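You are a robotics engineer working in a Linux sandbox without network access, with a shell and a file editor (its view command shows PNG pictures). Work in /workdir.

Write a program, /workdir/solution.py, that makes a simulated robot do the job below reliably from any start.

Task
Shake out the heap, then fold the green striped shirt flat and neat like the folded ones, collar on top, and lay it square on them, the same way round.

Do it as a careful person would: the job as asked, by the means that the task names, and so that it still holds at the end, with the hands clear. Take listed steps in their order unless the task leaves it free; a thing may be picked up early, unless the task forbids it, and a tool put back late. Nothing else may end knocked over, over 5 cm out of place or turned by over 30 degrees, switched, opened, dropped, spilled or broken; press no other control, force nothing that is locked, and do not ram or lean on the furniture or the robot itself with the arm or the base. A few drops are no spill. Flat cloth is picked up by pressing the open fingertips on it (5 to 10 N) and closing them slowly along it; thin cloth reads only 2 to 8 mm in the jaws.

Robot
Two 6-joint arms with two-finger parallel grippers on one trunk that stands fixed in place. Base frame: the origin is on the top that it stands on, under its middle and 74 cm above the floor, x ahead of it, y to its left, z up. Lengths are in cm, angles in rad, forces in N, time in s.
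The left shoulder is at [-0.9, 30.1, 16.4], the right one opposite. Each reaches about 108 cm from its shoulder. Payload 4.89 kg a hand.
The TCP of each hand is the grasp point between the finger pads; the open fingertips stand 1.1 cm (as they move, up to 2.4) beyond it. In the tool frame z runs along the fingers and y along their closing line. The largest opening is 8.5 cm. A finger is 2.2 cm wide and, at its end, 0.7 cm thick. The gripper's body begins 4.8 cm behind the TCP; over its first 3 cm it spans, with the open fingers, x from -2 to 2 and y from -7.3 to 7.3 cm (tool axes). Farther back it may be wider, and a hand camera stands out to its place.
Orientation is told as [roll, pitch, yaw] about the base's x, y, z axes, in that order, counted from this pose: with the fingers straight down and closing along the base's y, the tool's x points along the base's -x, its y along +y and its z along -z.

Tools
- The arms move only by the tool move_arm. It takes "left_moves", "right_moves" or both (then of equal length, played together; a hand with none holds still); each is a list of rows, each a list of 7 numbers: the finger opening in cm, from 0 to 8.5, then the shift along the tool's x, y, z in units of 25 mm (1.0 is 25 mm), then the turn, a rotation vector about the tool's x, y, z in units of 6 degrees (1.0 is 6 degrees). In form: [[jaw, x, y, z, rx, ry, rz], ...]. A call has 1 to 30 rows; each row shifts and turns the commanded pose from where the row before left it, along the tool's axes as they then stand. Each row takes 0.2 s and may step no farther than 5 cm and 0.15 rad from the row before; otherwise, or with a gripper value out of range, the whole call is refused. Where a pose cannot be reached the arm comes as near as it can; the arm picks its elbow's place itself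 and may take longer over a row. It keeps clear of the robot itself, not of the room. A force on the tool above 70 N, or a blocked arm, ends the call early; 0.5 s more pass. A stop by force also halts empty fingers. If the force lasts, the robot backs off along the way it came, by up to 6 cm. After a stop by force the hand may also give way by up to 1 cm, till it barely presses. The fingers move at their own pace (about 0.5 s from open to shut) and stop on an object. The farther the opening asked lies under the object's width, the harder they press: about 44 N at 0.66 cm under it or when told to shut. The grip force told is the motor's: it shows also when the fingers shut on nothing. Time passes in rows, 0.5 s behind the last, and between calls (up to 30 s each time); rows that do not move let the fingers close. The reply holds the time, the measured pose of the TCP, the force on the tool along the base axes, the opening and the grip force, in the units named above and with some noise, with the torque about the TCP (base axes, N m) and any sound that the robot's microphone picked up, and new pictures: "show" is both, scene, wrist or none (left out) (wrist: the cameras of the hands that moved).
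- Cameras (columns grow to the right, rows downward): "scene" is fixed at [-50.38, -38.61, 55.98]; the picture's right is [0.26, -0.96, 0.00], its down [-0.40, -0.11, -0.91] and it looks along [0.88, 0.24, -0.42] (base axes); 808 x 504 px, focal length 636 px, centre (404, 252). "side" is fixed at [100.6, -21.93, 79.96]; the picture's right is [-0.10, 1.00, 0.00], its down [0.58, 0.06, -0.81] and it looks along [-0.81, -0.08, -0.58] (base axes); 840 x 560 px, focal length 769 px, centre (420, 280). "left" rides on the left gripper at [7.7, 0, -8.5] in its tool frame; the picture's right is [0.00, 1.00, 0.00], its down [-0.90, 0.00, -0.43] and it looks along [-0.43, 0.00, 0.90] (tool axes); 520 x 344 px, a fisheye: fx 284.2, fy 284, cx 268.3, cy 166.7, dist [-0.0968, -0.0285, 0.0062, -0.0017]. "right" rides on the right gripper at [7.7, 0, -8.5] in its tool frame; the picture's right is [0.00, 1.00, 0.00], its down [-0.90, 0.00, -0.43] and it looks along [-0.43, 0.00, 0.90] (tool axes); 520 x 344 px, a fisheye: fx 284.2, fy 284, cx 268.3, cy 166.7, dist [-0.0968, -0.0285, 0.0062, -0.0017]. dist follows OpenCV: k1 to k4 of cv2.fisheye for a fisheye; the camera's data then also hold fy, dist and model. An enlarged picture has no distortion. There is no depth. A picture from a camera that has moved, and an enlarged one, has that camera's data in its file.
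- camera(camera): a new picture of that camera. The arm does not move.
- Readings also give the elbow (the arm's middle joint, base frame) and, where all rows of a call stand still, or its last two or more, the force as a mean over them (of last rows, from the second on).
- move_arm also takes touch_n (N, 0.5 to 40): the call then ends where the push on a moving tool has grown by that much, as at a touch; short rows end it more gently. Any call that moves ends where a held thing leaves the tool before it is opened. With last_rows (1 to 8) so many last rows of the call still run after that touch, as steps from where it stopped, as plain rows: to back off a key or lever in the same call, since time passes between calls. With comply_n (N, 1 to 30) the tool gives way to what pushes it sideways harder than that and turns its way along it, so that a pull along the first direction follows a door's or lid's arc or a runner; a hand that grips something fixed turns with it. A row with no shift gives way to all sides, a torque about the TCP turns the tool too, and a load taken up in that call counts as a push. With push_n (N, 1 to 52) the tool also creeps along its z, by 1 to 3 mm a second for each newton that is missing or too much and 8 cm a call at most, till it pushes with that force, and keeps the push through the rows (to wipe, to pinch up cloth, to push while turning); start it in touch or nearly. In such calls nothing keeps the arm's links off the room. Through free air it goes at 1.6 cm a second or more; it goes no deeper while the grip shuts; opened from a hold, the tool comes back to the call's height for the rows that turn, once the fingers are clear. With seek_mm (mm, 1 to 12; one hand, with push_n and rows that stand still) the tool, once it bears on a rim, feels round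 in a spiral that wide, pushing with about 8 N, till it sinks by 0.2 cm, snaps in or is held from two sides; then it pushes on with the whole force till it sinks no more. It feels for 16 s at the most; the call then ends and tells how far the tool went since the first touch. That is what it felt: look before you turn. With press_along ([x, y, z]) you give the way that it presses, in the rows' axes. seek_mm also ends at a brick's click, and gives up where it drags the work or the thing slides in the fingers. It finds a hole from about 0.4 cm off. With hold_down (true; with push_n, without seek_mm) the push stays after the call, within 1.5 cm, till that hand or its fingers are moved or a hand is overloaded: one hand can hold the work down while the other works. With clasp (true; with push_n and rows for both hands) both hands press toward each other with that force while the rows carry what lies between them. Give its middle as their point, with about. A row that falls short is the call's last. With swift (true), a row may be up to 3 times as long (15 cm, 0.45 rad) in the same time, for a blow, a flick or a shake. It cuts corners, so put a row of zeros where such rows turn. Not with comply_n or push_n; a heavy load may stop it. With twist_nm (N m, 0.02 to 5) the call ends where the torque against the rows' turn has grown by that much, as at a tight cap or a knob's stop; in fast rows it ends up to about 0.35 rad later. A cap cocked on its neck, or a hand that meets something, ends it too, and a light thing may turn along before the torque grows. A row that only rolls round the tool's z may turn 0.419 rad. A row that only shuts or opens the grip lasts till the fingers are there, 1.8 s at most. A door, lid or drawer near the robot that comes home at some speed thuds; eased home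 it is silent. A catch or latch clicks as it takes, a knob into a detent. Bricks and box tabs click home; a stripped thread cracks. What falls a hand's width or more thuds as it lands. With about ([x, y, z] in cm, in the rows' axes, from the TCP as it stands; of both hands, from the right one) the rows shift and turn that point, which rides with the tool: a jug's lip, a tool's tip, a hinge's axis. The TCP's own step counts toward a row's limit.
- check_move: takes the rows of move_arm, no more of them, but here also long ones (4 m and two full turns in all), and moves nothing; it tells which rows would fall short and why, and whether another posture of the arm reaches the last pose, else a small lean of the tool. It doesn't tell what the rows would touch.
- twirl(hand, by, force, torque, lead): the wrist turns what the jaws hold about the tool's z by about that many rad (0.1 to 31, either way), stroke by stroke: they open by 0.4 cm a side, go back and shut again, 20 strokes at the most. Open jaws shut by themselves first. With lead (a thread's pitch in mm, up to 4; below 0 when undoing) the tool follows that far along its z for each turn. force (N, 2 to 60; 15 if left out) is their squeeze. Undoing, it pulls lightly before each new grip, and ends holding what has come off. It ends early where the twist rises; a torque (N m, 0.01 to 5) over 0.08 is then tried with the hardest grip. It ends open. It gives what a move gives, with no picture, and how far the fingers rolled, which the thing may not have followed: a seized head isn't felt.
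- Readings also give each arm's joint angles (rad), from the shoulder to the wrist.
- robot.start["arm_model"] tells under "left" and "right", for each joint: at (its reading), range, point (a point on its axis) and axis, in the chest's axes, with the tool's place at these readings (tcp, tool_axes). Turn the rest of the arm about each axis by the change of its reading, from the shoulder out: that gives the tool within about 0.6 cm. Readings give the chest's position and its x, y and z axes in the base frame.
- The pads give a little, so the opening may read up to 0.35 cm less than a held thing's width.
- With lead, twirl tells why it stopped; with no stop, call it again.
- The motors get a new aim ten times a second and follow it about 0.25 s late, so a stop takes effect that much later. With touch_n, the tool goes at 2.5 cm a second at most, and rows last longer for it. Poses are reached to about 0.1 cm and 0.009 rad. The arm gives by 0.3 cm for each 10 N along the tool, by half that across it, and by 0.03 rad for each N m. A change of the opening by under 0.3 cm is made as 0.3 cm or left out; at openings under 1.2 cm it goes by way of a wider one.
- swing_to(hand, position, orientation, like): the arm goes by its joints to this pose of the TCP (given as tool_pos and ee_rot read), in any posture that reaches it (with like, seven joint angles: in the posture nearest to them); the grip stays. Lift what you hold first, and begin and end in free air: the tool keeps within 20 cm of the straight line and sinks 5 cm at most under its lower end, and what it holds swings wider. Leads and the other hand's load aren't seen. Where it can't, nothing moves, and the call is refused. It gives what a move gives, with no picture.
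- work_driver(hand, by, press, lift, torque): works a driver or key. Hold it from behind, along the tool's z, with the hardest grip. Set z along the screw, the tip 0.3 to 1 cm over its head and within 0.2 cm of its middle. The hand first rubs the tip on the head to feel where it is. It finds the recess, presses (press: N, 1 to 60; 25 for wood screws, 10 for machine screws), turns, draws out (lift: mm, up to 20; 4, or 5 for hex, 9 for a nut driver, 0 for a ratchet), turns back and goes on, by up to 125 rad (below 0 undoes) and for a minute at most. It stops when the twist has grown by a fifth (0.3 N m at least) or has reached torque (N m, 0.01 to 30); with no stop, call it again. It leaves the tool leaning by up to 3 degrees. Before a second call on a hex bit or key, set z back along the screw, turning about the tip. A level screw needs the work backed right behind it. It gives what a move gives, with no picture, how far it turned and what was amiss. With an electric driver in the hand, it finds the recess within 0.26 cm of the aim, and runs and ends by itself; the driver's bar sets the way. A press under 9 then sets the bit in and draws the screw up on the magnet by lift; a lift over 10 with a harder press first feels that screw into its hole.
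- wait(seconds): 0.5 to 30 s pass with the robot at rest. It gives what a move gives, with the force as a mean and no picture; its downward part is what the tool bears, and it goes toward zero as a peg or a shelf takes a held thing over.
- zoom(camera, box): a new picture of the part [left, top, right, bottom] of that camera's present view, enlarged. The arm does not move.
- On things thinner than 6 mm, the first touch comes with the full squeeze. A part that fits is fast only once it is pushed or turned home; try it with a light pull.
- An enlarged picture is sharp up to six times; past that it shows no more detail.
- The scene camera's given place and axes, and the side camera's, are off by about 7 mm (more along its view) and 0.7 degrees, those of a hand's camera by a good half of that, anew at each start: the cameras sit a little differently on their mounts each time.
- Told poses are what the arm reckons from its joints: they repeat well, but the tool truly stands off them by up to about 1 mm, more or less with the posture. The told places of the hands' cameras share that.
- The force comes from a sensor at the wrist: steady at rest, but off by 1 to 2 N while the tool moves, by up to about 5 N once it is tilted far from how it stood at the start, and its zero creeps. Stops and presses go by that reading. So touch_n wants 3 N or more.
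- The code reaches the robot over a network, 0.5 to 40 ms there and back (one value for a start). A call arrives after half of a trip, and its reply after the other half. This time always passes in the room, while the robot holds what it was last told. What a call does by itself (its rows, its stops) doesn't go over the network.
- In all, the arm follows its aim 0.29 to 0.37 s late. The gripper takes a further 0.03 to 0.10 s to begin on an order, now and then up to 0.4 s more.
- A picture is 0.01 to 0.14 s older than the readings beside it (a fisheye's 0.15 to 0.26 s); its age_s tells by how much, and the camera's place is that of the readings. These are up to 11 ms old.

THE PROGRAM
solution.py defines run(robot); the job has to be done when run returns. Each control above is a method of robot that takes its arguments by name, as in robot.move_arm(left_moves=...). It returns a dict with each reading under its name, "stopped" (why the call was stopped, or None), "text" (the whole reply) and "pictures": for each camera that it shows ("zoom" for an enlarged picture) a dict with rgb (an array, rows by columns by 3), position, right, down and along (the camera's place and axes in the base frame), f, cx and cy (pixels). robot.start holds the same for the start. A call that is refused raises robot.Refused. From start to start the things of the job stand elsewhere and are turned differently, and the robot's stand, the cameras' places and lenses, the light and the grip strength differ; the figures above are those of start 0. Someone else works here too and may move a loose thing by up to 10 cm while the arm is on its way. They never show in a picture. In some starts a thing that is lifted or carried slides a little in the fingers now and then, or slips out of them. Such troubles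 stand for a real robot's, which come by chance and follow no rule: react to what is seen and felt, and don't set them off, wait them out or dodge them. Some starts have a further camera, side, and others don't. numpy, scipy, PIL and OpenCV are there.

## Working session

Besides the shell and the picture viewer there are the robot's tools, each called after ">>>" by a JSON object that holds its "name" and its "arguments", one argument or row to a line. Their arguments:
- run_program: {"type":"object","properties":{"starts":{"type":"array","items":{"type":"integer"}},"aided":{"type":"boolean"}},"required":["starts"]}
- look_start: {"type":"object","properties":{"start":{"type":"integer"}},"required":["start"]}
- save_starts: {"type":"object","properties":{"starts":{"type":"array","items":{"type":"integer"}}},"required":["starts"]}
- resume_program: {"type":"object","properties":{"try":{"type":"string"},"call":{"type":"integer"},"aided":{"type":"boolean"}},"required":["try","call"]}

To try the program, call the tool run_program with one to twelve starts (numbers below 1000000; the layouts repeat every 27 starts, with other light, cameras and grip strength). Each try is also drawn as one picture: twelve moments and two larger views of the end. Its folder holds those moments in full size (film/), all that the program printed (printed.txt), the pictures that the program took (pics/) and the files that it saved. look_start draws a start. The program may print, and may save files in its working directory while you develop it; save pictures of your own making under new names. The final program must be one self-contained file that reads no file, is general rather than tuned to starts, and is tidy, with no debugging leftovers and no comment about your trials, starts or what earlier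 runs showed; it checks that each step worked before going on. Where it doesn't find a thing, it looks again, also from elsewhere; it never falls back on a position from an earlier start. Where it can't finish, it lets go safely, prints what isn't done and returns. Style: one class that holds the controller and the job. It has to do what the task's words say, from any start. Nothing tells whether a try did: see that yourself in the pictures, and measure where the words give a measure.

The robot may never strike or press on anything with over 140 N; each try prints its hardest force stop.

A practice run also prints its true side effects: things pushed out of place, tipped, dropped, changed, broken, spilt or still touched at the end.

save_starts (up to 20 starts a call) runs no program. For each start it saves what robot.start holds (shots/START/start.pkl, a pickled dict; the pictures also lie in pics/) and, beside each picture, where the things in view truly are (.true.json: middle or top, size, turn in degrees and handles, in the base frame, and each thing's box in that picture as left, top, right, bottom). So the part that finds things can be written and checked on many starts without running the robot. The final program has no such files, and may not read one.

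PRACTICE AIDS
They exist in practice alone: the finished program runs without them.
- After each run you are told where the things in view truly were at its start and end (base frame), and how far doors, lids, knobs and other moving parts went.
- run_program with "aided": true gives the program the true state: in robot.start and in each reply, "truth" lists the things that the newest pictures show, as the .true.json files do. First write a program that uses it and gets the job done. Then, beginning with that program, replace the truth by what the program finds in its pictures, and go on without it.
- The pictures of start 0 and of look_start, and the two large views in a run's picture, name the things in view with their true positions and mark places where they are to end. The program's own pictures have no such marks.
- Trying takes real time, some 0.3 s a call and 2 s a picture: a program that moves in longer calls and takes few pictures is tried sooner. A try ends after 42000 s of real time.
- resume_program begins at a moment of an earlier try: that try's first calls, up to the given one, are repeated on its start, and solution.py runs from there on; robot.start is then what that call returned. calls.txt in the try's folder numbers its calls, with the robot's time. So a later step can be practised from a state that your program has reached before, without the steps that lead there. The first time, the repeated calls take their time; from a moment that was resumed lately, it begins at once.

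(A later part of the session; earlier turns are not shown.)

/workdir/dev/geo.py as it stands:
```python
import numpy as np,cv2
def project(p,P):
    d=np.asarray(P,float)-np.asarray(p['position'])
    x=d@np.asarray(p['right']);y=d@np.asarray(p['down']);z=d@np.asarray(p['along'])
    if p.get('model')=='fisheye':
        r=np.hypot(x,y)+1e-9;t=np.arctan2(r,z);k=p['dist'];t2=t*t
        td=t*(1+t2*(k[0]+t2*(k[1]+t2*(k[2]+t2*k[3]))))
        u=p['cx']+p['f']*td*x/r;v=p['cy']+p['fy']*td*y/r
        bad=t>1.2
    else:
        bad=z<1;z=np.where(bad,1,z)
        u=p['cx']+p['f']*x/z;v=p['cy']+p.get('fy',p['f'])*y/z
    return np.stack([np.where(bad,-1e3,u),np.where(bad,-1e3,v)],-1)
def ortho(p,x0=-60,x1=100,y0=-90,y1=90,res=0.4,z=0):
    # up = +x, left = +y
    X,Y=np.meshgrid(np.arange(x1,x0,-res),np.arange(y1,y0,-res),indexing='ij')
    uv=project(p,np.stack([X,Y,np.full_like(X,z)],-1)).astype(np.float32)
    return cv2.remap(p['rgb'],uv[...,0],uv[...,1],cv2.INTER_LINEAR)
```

>>> {"name": "run_program", "arguments": {
  "starts": [257,265,271,272,277,282,288,294,297,303]
}}

```text
start 257: the program ran to its end; ended at 213 s after 68 calls; force stops 0; side effects: none; picture: runs/057_start257/film.png
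truly, at the start (base frame, cm): green striped shirt middle [41.6, -13.4, 3.2], its own corners (two of the hem, then the upper outer ends) [[48.9, -10.2, 0.1], [42.4, -13.5, 0.1], [33.5, -5.8, 0.1], [49.5, -18.7, 0.1]], the middle of its top edge [33.0, -14.2, 0.5], 21% lying open
truly, at the end (base frame, cm): green striped shirt middle [17.6, 14.4, 6.3], its own corners (two of the hem, then the upper outer ends) [[10.1, 6.2, 5.1], [9.6, 11.3, 5.1], [16.2, 14.7, 5.3], [13.6, 15.0, 6.8]], the middle of its top edge [7.6, 9.3, 5.6], 28% lying open; folded striped shirt middle [17.3, 14.3, 3.9], turned 117.0 degrees; folded striped shirt middle [17.5, 15.1, 1.8], turned 115.0 degrees; shirt board middle [16.9, 14.7, 2.3], turned 116.0 degrees
The shirt lies folded on the pile.

start 265: the program ran to its end; ended at 213 s after 72 calls; force stops 0; side effects: none; picture: runs/057_start265/film.png
truly, at the start (base frame, cm): green striped shirt middle [50.3, -15.9, 3.2], its own corners (two of the hem, then the upper outer ends) [[54.8, -9.3, 0.1], [50.9, -15.5, 0.1], [39.4, -13.7, 0.1], [59.7, -16.2, 0.1]], the middle of its top edge [43.3, -21.1, 0.5], 21% lying open; folded striped shirt middle [17.9, 16.9, 3.9], turned 142.0 degrees; folded striped shirt middle [17.8, 17.7, 1.8], turned 139.0 degrees
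truly, at the end (base frame, cm): green striped shirt middle [18.3, 16.8, 6.4], its own corners (two of the hem, then the upper outer ends) [[14.4, 6.5, 5.1], [13.3, 9.2, 5.1], [16.6, 17.0, 5.5], [15.7, 17.1, 8.0]], the middle of its top edge [10.7, 8.9, 6.0], 26% lying open; folded striped shirt middle [17.9, 16.8, 3.9], turned 142.0 degrees; folded striped shirt middle [17.8, 17.7, 1.8], turned 139.0 degrees; shirt board middle [17.4, 17.0, 2.3], turned 140.0 degrees
The shirt lies folded on the pile.

start 271: the program ran to its end; ended at 222 s after 73 calls; force stops 0; side effects: none; picture: runs/057_start271/film.png
truly, at the start (base frame, cm): green striped shirt middle [38.2, -15.6, 3.2], its own corners (two of the hem, then the upper outer ends) [[43.4, -9.5, 0.1], [38.9, -15.3, 0.1], [27.6, -12.3, 0.1], [47.6, -16.9, 0.1]], the middle of its top edge [30.8, -20.1, 0.5], 21% lying open
truly, at the end (base frame, cm): green striped shirt middle [14.7, 20.6, 6.1], its own corners (two of the hem, then the upper outer ends) [[9.3, 12.4, 5.1], [6.8, 18.0, 6.0], [14.9, 18.4, 6.1], [13.0, 18.4, 5.1]], the middle of its top edge [5.5, 13.2, 5.1], 30% lying open; folded striped shirt middle [14.3, 20.2, 3.9], turned 131.0 degrees; folded striped shirt middle [14.3, 21.0, 1.8], turned 128.0 degrees; shirt board middle [13.8, 20.4, 2.3], turned 129.0 degrees
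The shirt lies folded on the pile.

start 272: the program ran to its end; ended at 611 s after 195 calls; force stops 0; side effects: none; picture: runs/057_start272/film.png
truly, at the start (base frame, cm): green striped shirt middle [21.7, 21.9, 3.2], its own corners (two of the hem, then the upper outer ends) [[14.0, 19.7, 0.1], [21.0, 22.1, 0.1], [28.6, 13.2, 0.1], [14.7, 28.2, 0.1]], the middle of its top edge [30.4, 21.5, 0.5], 21% lying open; folded striped shirt middle [22.4, -19.5, 3.9], turned -100.0 degrees; folded striped shirt middle [21.8, -20.0, 1.8], turned -103.0 degrees; shirt board middle [22.5, -20.0, 2.3], turned -101.0 degrees
truly, at the end (base frame, cm): green striped shirt middle [22.3, -19.6, 6.2], its own corners (two of the hem, then the upper outer ends) [[31.0, -20.1, 5.1], [29.8, -24.0, 5.1], [24.3, -20.9, 5.0], [24.5, -19.7, 7.3]], the middle of its top edge [33.8, -20.0, 5.0], 31% lying open; folded striped shirt middle [22.5, -19.4, 3.9], turned -100.0 degrees; folded striped shirt middle [21.8, -20.0, 1.8], turned -103.0 degrees; shirt board middle [22.5, -20.0, 2.3], turned -101.0 degrees
The shirt lies folded on the pile.

start 277: the program ran to its end; ended at 211 s after 74 calls; force stops 0; side effects: none; picture: runs/057_start277/film.png
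truly, at the start (base frame, cm): green striped shirt middle [16.0, -13.5, 3.2], its own corners (two of the hem, then the upper outer ends) [[21.0, -19.7, 0.1], [16.1, -14.3, 0.1], [21.0, -3.7, 0.1], [13.0, -22.6, 0.1]], the middle of its top edge [12.8, -5.4, 0.5], 21% lying open; folded striped shirt middle [44.5, 9.6, 3.9], turned 69.0 degrees; folded striped shirt middle [45.3, 9.9, 1.8], turned 67.0 degrees; shirt board middle [44.5, 10.1, 2.3], turned 68.0 degrees
truly, at the end (base frame, cm): green striped shirt middle [44.5, 9.4, 6.3], its own corners (two of the hem, then the upper outer ends) [[34.8, 9.6, 5.1], [36.9, 11.1, 5.1], [43.0, 11.8, 5.5], [42.7, 11.7, 6.8]], the middle of its top edge [34.2, 13.9, 4.9], 28% lying open; folded striped shirt middle [44.5, 9.5, 3.9], turned 69.0 degrees; folded striped shirt middle [45.3, 9.9, 1.8], turned 67.0 degrees; shirt board middle [44.5, 10.1, 2.3], turned 68.0 degrees
The shirt lies folded on the pile.

start 282: the program ran to its end; ended at 297 s after 84 calls; force stops 0; side effects: none; picture: runs/057_start282/film.png
truly, at the start (base frame, cm): green striped shirt middle [21.9, -23.2, 3.2], its own corners (two of the hem, then the upper outer ends) [[29.7, -21.6, 0.1], [22.6, -23.4, 0.1], [15.7, -14.0, 0.1], [28.5, -30.0, 0.1]], the middle of its top edge [13.3, -22.1, 0.5], 21% lying open; folded striped shirt middle [19.4, 18.8, 3.9], turned 89.0 degrees; folded striped shirt middle [19.9, 19.3, 1.8], turned 86.0 degrees
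truly, at the end (base frame, cm): green striped shirt middle [20.4, 19.9, 6.2], its own corners (two of the hem, then the upper outer ends) [[12.2, 16.1, 5.1], [15.0, 27.0, 6.0], [19.6, 21.0, 6.2], [20.8, 18.4, 6.2]], the middle of its top edge [8.2, 19.5, 5.1], 30% lying open; folded striped shirt middle [19.4, 18.8, 3.9], turned 89.0 degrees
The shirt lies folded on the pile.

start 288: the program ran to its end; ended at 232 s after 72 calls; force stops 0; side effects: none; picture: runs/057_start288/film.png
truly, at the start (base frame, cm): green striped shirt middle [20.8, -1.2, 3.2], its own corners (two of the hem, then the upper outer ends) [[27.6, 3.0, 0.1], [21.6, -1.2, 0.1], [11.7, 5.1, 0.1], [29.4, -5.3, 0.1]], the middle of its top edge [12.4, -3.3, 0.5], 21% lying open
truly, at the end (base frame, cm): green striped shirt middle [-10.7, 24.8, 6.1], its own corners (two of the hem, then the upper outer ends) [[-10.4, 13.0, 5.1], [-15.1, 19.2, 5.1], [-11.5, 25.5, 5.1], [-12.7, 21.7, 5.4]], the middle of its top edge [-15.6, 13.9, 5.3], 31% lying open; folded striped shirt middle [-10.4, 24.0, 3.9], turned 156.0 degrees; folded striped shirt middle [-10.7, 24.7, 1.8], turned 153.0 degrees; shirt board middle [-11.0, 24.0, 2.3], turned 154.0 degrees
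The shirt lies folded on the pile.

start 294: the program ran to its end; ended at 255 s after 75 calls; force stops 0; side effects: none; picture: runs/057_start294/film.png
truly, at the start (base frame, cm): green striped shirt middle [24.9, -23.6, 3.2], its own corners (two of the hem, then the upper outer ends) [[32.8, -24.5, 0.1], [25.4, -24.0, 0.1], [21.8, -12.9, 0.1], [28.9, -32.1, 0.1]], the middle of its top edge [17.0, -19.8, 0.5], 21% lying open; folded striped shirt middle [22.4, 20.6, 3.9], turned 108.0 degrees; folded striped shirt middle [22.7, 21.3, 1.8], turned 106.0 degrees
truly, at the end (base frame, cm): green striped shirt middle [22.1, 21.1, 6.1], its own corners (two of the hem, then the upper outer ends) [[14.2, 13.5, 5.1], [15.1, 19.8, 5.1], [19.8, 20.6, 5.8], [19.4, 23.1, 6.7]], the middle of its top edge [11.4, 16.1, 5.0], 31% lying open; folded striped shirt middle [22.3, 20.6, 3.9], turned 108.0 degrees; folded striped shirt middle [22.7, 21.3, 1.8], turned 106.0 degrees; shirt board middle [22.0, 21.0, 2.3], turned 107.0 degrees
The shirt lies folded on the pile.

start 297: the program ran to its end; ended at 237 s after 85 calls; force stops 0; side effects: none; picture: runs/057_start297/film.png
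truly, at the start (base frame, cm): green striped shirt middle [12.6, -16.9, 3.2], its own corners (two of the hem, then the upper outer ends) [[19.1, -21.4, 0.1], [12.9, -17.6, 0.1], [14.7, -6.0, 0.1], [12.3, -26.4, 0.1]], the middle of its top edge [7.3, -10.0, 0.5], 20% lying open; folded striped shirt middle [40.4, 11.9, 3.9], turned 54.0 degrees; folded striped shirt middle [41.2, 12.1, 1.8], turned 51.0 degrees; shirt board middle [40.6, 12.4, 2.3], turned 53.0 degrees
truly, at the end (base frame, cm): green striped shirt middle [40.4, 11.8, 6.4], its own corners (two of the hem, then the upper outer ends) [[29.9, 14.2, 5.1], [33.9, 14.6, 5.1], [40.1, 14.3, 5.6], [38.9, 11.2, 6.9]], the middle of its top edge [31.6, 18.7, 5.3], 26% lying open; folded striped shirt middle [40.4, 11.9, 3.9], turned 54.0 degrees
The shirt lies folded on the pile.

start 303: the program ran to its end; ended at 222 s after 71 calls; force stops 0; side effects: none; picture: runs/057_start303/film.png
truly, at the start (base frame, cm): green striped shirt middle [29.8, -13.0, 3.2], its own corners (two of the hem, then the upper outer ends) [[37.7, -12.3, 0.1], [30.4, -13.3, 0.1], [24.4, -3.3, 0.1], [35.6, -20.5, 0.1]], the middle of its top edge [21.3, -11.1, 0.5], 21% lying open; folded striped shirt middle [32.2, 24.4, 3.9], turned 83.0 degrees
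truly, at the end (base frame, cm): green striped shirt middle [31.5, 24.5, 6.4], its own corners (two of the hem, then the upper outer ends) [[20.5, 20.7, 5.1], [22.4, 26.2, 5.1], [28.0, 25.8, 5.6], [31.1, 26.6, 7.7]], the middle of its top edge [20.3, 25.3, 6.2], 27% lying open; folded striped shirt middle [32.2, 24.3, 3.9], turned 83.0 degrees; folded striped shirt middle [32.8, 24.9, 1.8], turned 81.0 degrees; shirt board middle [32.1, 24.9, 2.3], turned 82.0 degrees
The shirt lies folded on the pile.
```

```bash
cd /workdir; cat dev/final.py; cat dev/widths2.py; cmp solution.py /tmp/final.py && echo same
```

```text
import sys,glob,json; sys.path.insert(0,'/workdir/dev')
from geo import *
# final.py RUN "n:x,y,yaw n:x,y,yaw" out: last wrist picture rectified (red: pile, blue: +2.5 cm) over a crop of the last film moment
S=400; cols=[]
for item in sys.argv[2].split():
    n,t=item.split(':'); *c,y=map(float,t.split(','))
    d=f'/workdir/runs/{sys.argv[1]}_start{n}'; f=sorted(glob.glob(d+'/pics/*_left.png')+glob.glob(d+'/pics/*_right.png'))[-1]
    p=json.load(open(f[:-3]+'json')); p['rgb']=cv2.imread(f); c=np.array(c); y=np.radians(y+90); a=np.array([np.cos(y),np.sin(y)]); b=np.array([-a[1],a[0]])
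    g=np.linspace(17,-17,S); XY=c+g[:,None,None]*a+g[None,:,None]*b
    uv=project(p,np.concatenate([XY,np.full((S,S,1),7.0)],-1)).astype(np.float32); top=cv2.remap(p['rgb'],uv[...,0],uv[...,1],cv2.INTER_CUBIC)
    for m,col in((0,(0,0,255)),(2.5,(255,0,0))): cv2.rectangle(top,(int((17-9.45-m)*S/34),int((17-11.45-m)*S/34)),(int((17+9.45+m)*S/34),int((17+11.45+m)*S/34)),col,1)
    cv2.putText(top,n,(4,16),0,.6,(0,255,255),1)
    im=cv2.imread(sorted(glob.glob(d+'/film/*.png'))[-1]); q=json.load(open(d+'/pics/000_scene.json')); P=np.r_[c,5]; u,v=project(q,P); s=im.shape[1]/808; u,v=u*s,v*s
    k=s*q['f']*19/np.linalg.norm(np.array(q['position'])-P); h=S/2
    side=cv2.warpAffine(im,np.array([[h/k,0,h-u*h/k],[0,h/k,h*.6-v*h/k]]),(S,int(S*.6)),flags=cv2.INTER_CUBIC)
    cols.append(np.vstack([top,side]))
while len(cols)%4: cols.append(0*cols[0])
cv2.imwrite(sys.argv[3],np.vstack([np.hstack(cols[i:i+4]) for i in range(0,len(cols),4)]),[1,88])
import sys,os; sys.path.insert(0,'/workdir/dev')
from offline import *
# widths2.py out RUN...: final shirt in its own frame, pinch side on the left, ticks at 7..10; the halved shirt's sides next to it
W=pickle.load(open('/tmp/widths.pkl','rb')); ims=[]; K=9
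def warp(p,frame,us,vs,z):
    xy=S.place(frame,np.stack(np.meshgrid(us,vs,indexing='ij'),-1)); u,w=S.project(p,S.at(xy,z))
    return cv2.remap(p['rgb'],u.astype('f'),w.astype('f'),cv2.INTER_CUBIC)[...,::-1].copy()
for n,x in W.items():
    if n[:3] not in sys.argv[2:] and n[-3:] not in sys.argv[2:]: continue
    s=x['way'][0]; a=warp(x['last'],x['f'],np.arange(13,-13,-1/K),s*np.arange(12.5,-12.5,-1/K),7.3)
    a=np.clip(a*(230/np.percentile(a[...,1],97)),0,255).astype('u1')
    for v in (7,8,9,10):
        for sg in(1,-1):
            c=int((12.5+sg*v)*K)
            for r in (45,125,195): cv2.line(a,(c,r),(c,r+6),(0,0,255) if v!=9 else (255,0,0),1)
    cv2.putText(a,n[-3:],(3,12),0,.45,(0,255,255),1); ims.append(a)
N=8
while len(ims)%N: ims.append(0*ims[0])
cv2.imwrite(sys.argv[1],np.vstack([np.hstack(ims[i:i+N]) for i in range(0,len(ims),N)]),[1,90])
same
```

```bash
cd /workdir; python dev/final.py 057 "257:17.3,14.3,117 265:17.9,16.8,142 271:14.3,20.2,131 272:22.5,-19.4,-100 277:44.5,9.5,69 282:19.4,18.8,89 288:-10.4,24.0,156 294:22.3,20.6,108 297:40.4,11.9,54 303:32.2,24.3,83" /tmp/f.jpg; timeout 400 python dev/widths.py 057; python dev/widths2.py /tmp/w.jpg 057
```

```text
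057_start257 (1, 17) 0.93 0.94 [[21.0, -18.8], [43.4, 20.5]] [0.8 0.1]
057_start265 (1, 17) 0.95 0.94 [[21.3, -20.5], [43.8, 21.1]] [ 0.5 -0.2]
057_start271 (-1, 17) 0.93 0.93 [[21.0, -22.2], [43.4, 18.4]] [0.9 0. ]
057_start272 (1, 17) 0.92 0.89 [[21.0, -19.0], [43.1, 18.1]] [1.6 0.7]
057_start277 (1, 17) 0.9 0.88 [[20.6, -20.5], [42.8, 20.1]] [ 1.3 -0.2]
057_start282 (-1, 17) 0.9 0.86 [[20.6, -21.4], [43.1, 19.8]] [ 0.8 -0.2]
057_start288 (1, 17) 0.9 0.85 [[21.1, -19.8], [43.4, 19.7]] [ 0.7 -0.3]
057_start294 (1, 17) 0.94 0.87 [[20.9, -22.8], [43.7, 19.4]] [ 1.8 -0.3]
057_start297 (1, 17) 0.92 0.93 [[21.3, -22.2], [43.2, 19.5]] [ 1.1 -0.2]
057_start303 (1, 17) 0.92 0.91 [[21.0, -20.5], [44.0, 21.7]] [ 1.1 -0.1]
```

View /tmp/f.jpg

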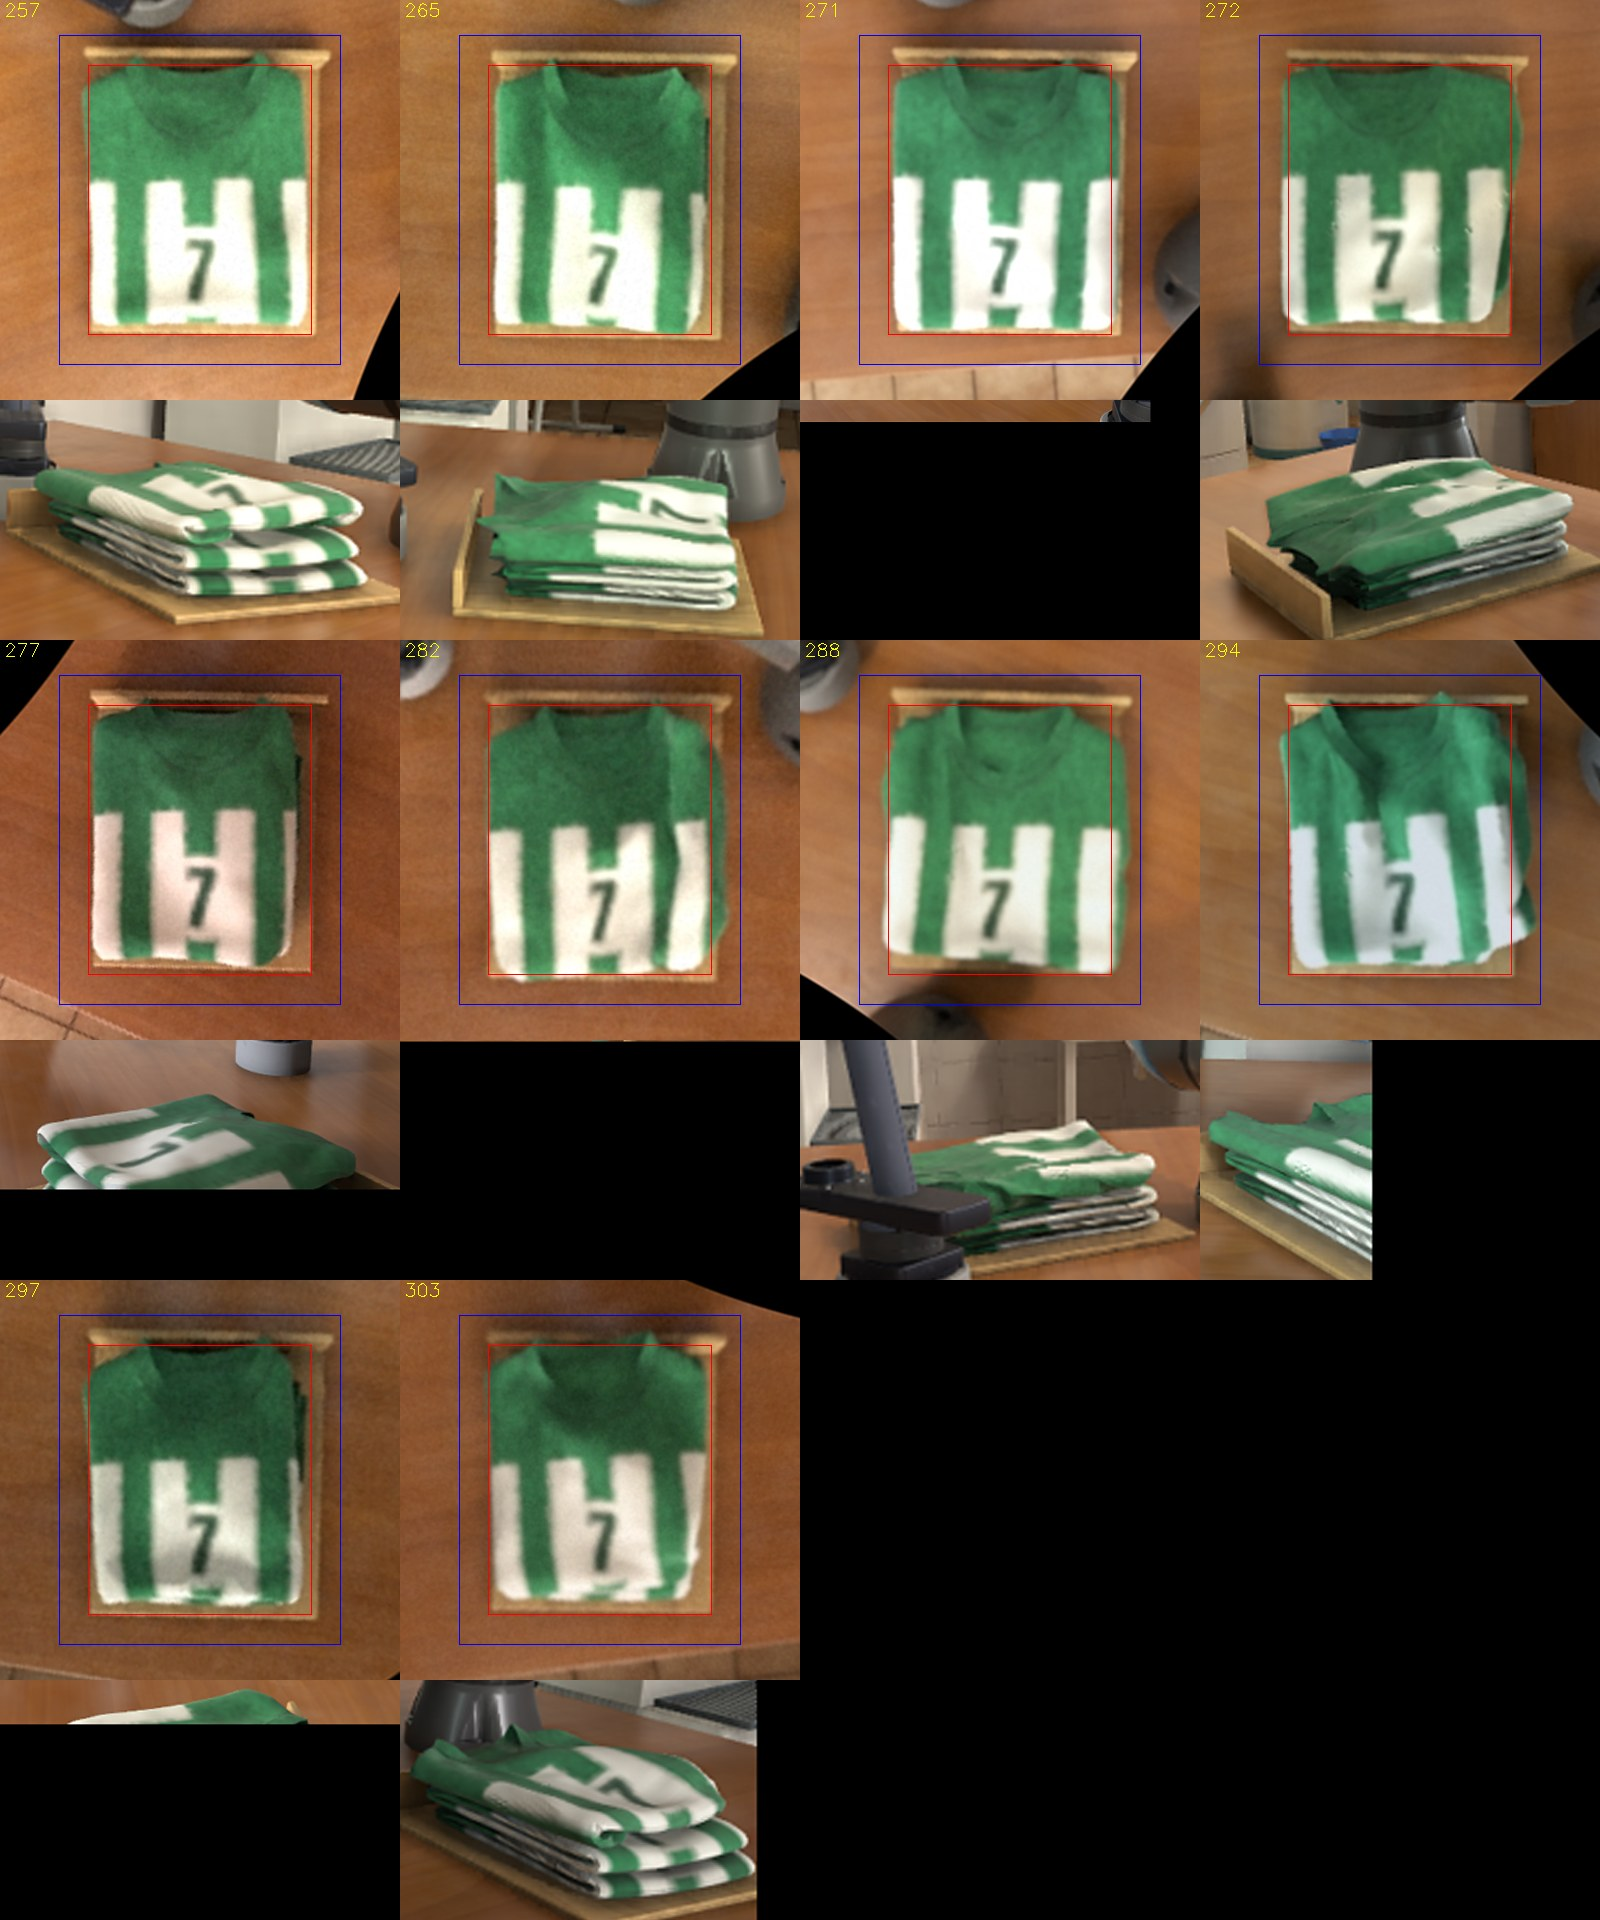

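View /tmp/w.jpg

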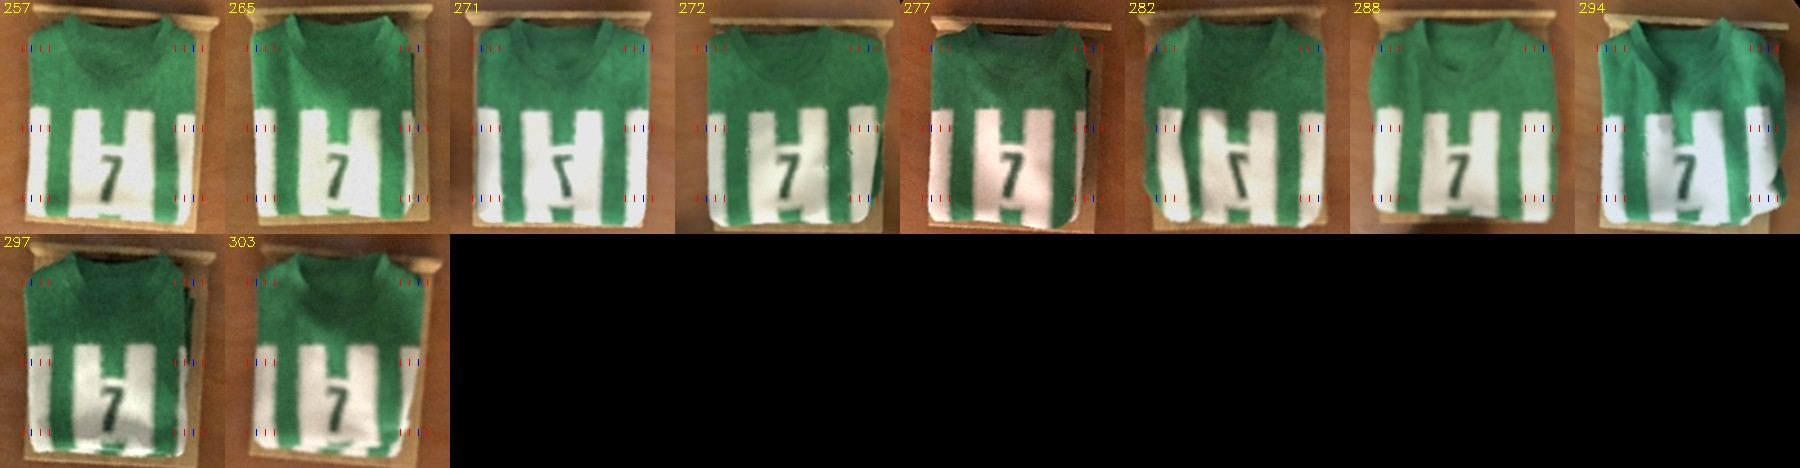

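```bash
cd /workdir; timeout 500 python dev/seq.py /tmp/s.jpg 057_start272 057_start282 057_start294 057_start297; grep -v "camera" runs/057_start272/calls.txt | awk '{print}' | cut -c1-110 | sed -n 1,12p
```

```text
057_start272 {'right': array([ 7., -3.]), 'left': array([-2.,  6.])}
057_start282 {'left': array([ 4., -3.]), 'right': array([-1., -2.])}
057_start294 {'left': array([ 3., -6.]), 'right': array([-4., -7.])}
057_start297 {'left': array([ 2., -0.]), 'right': array([-3.,  1.])}
1 2.8 s move_arm
4 4.5 s move_arm
7 10.4 s move_arm
9 15.6 s move_arm
11 19.9 s move_arm
13 23.7 s move_arm
14 28.4 s move_arm
15 29.9 s move_arm
16 32.3 s move_arm
17 33.2 s move_arm
18 35.7 s move_arm
19 37.6 s move_arm
```

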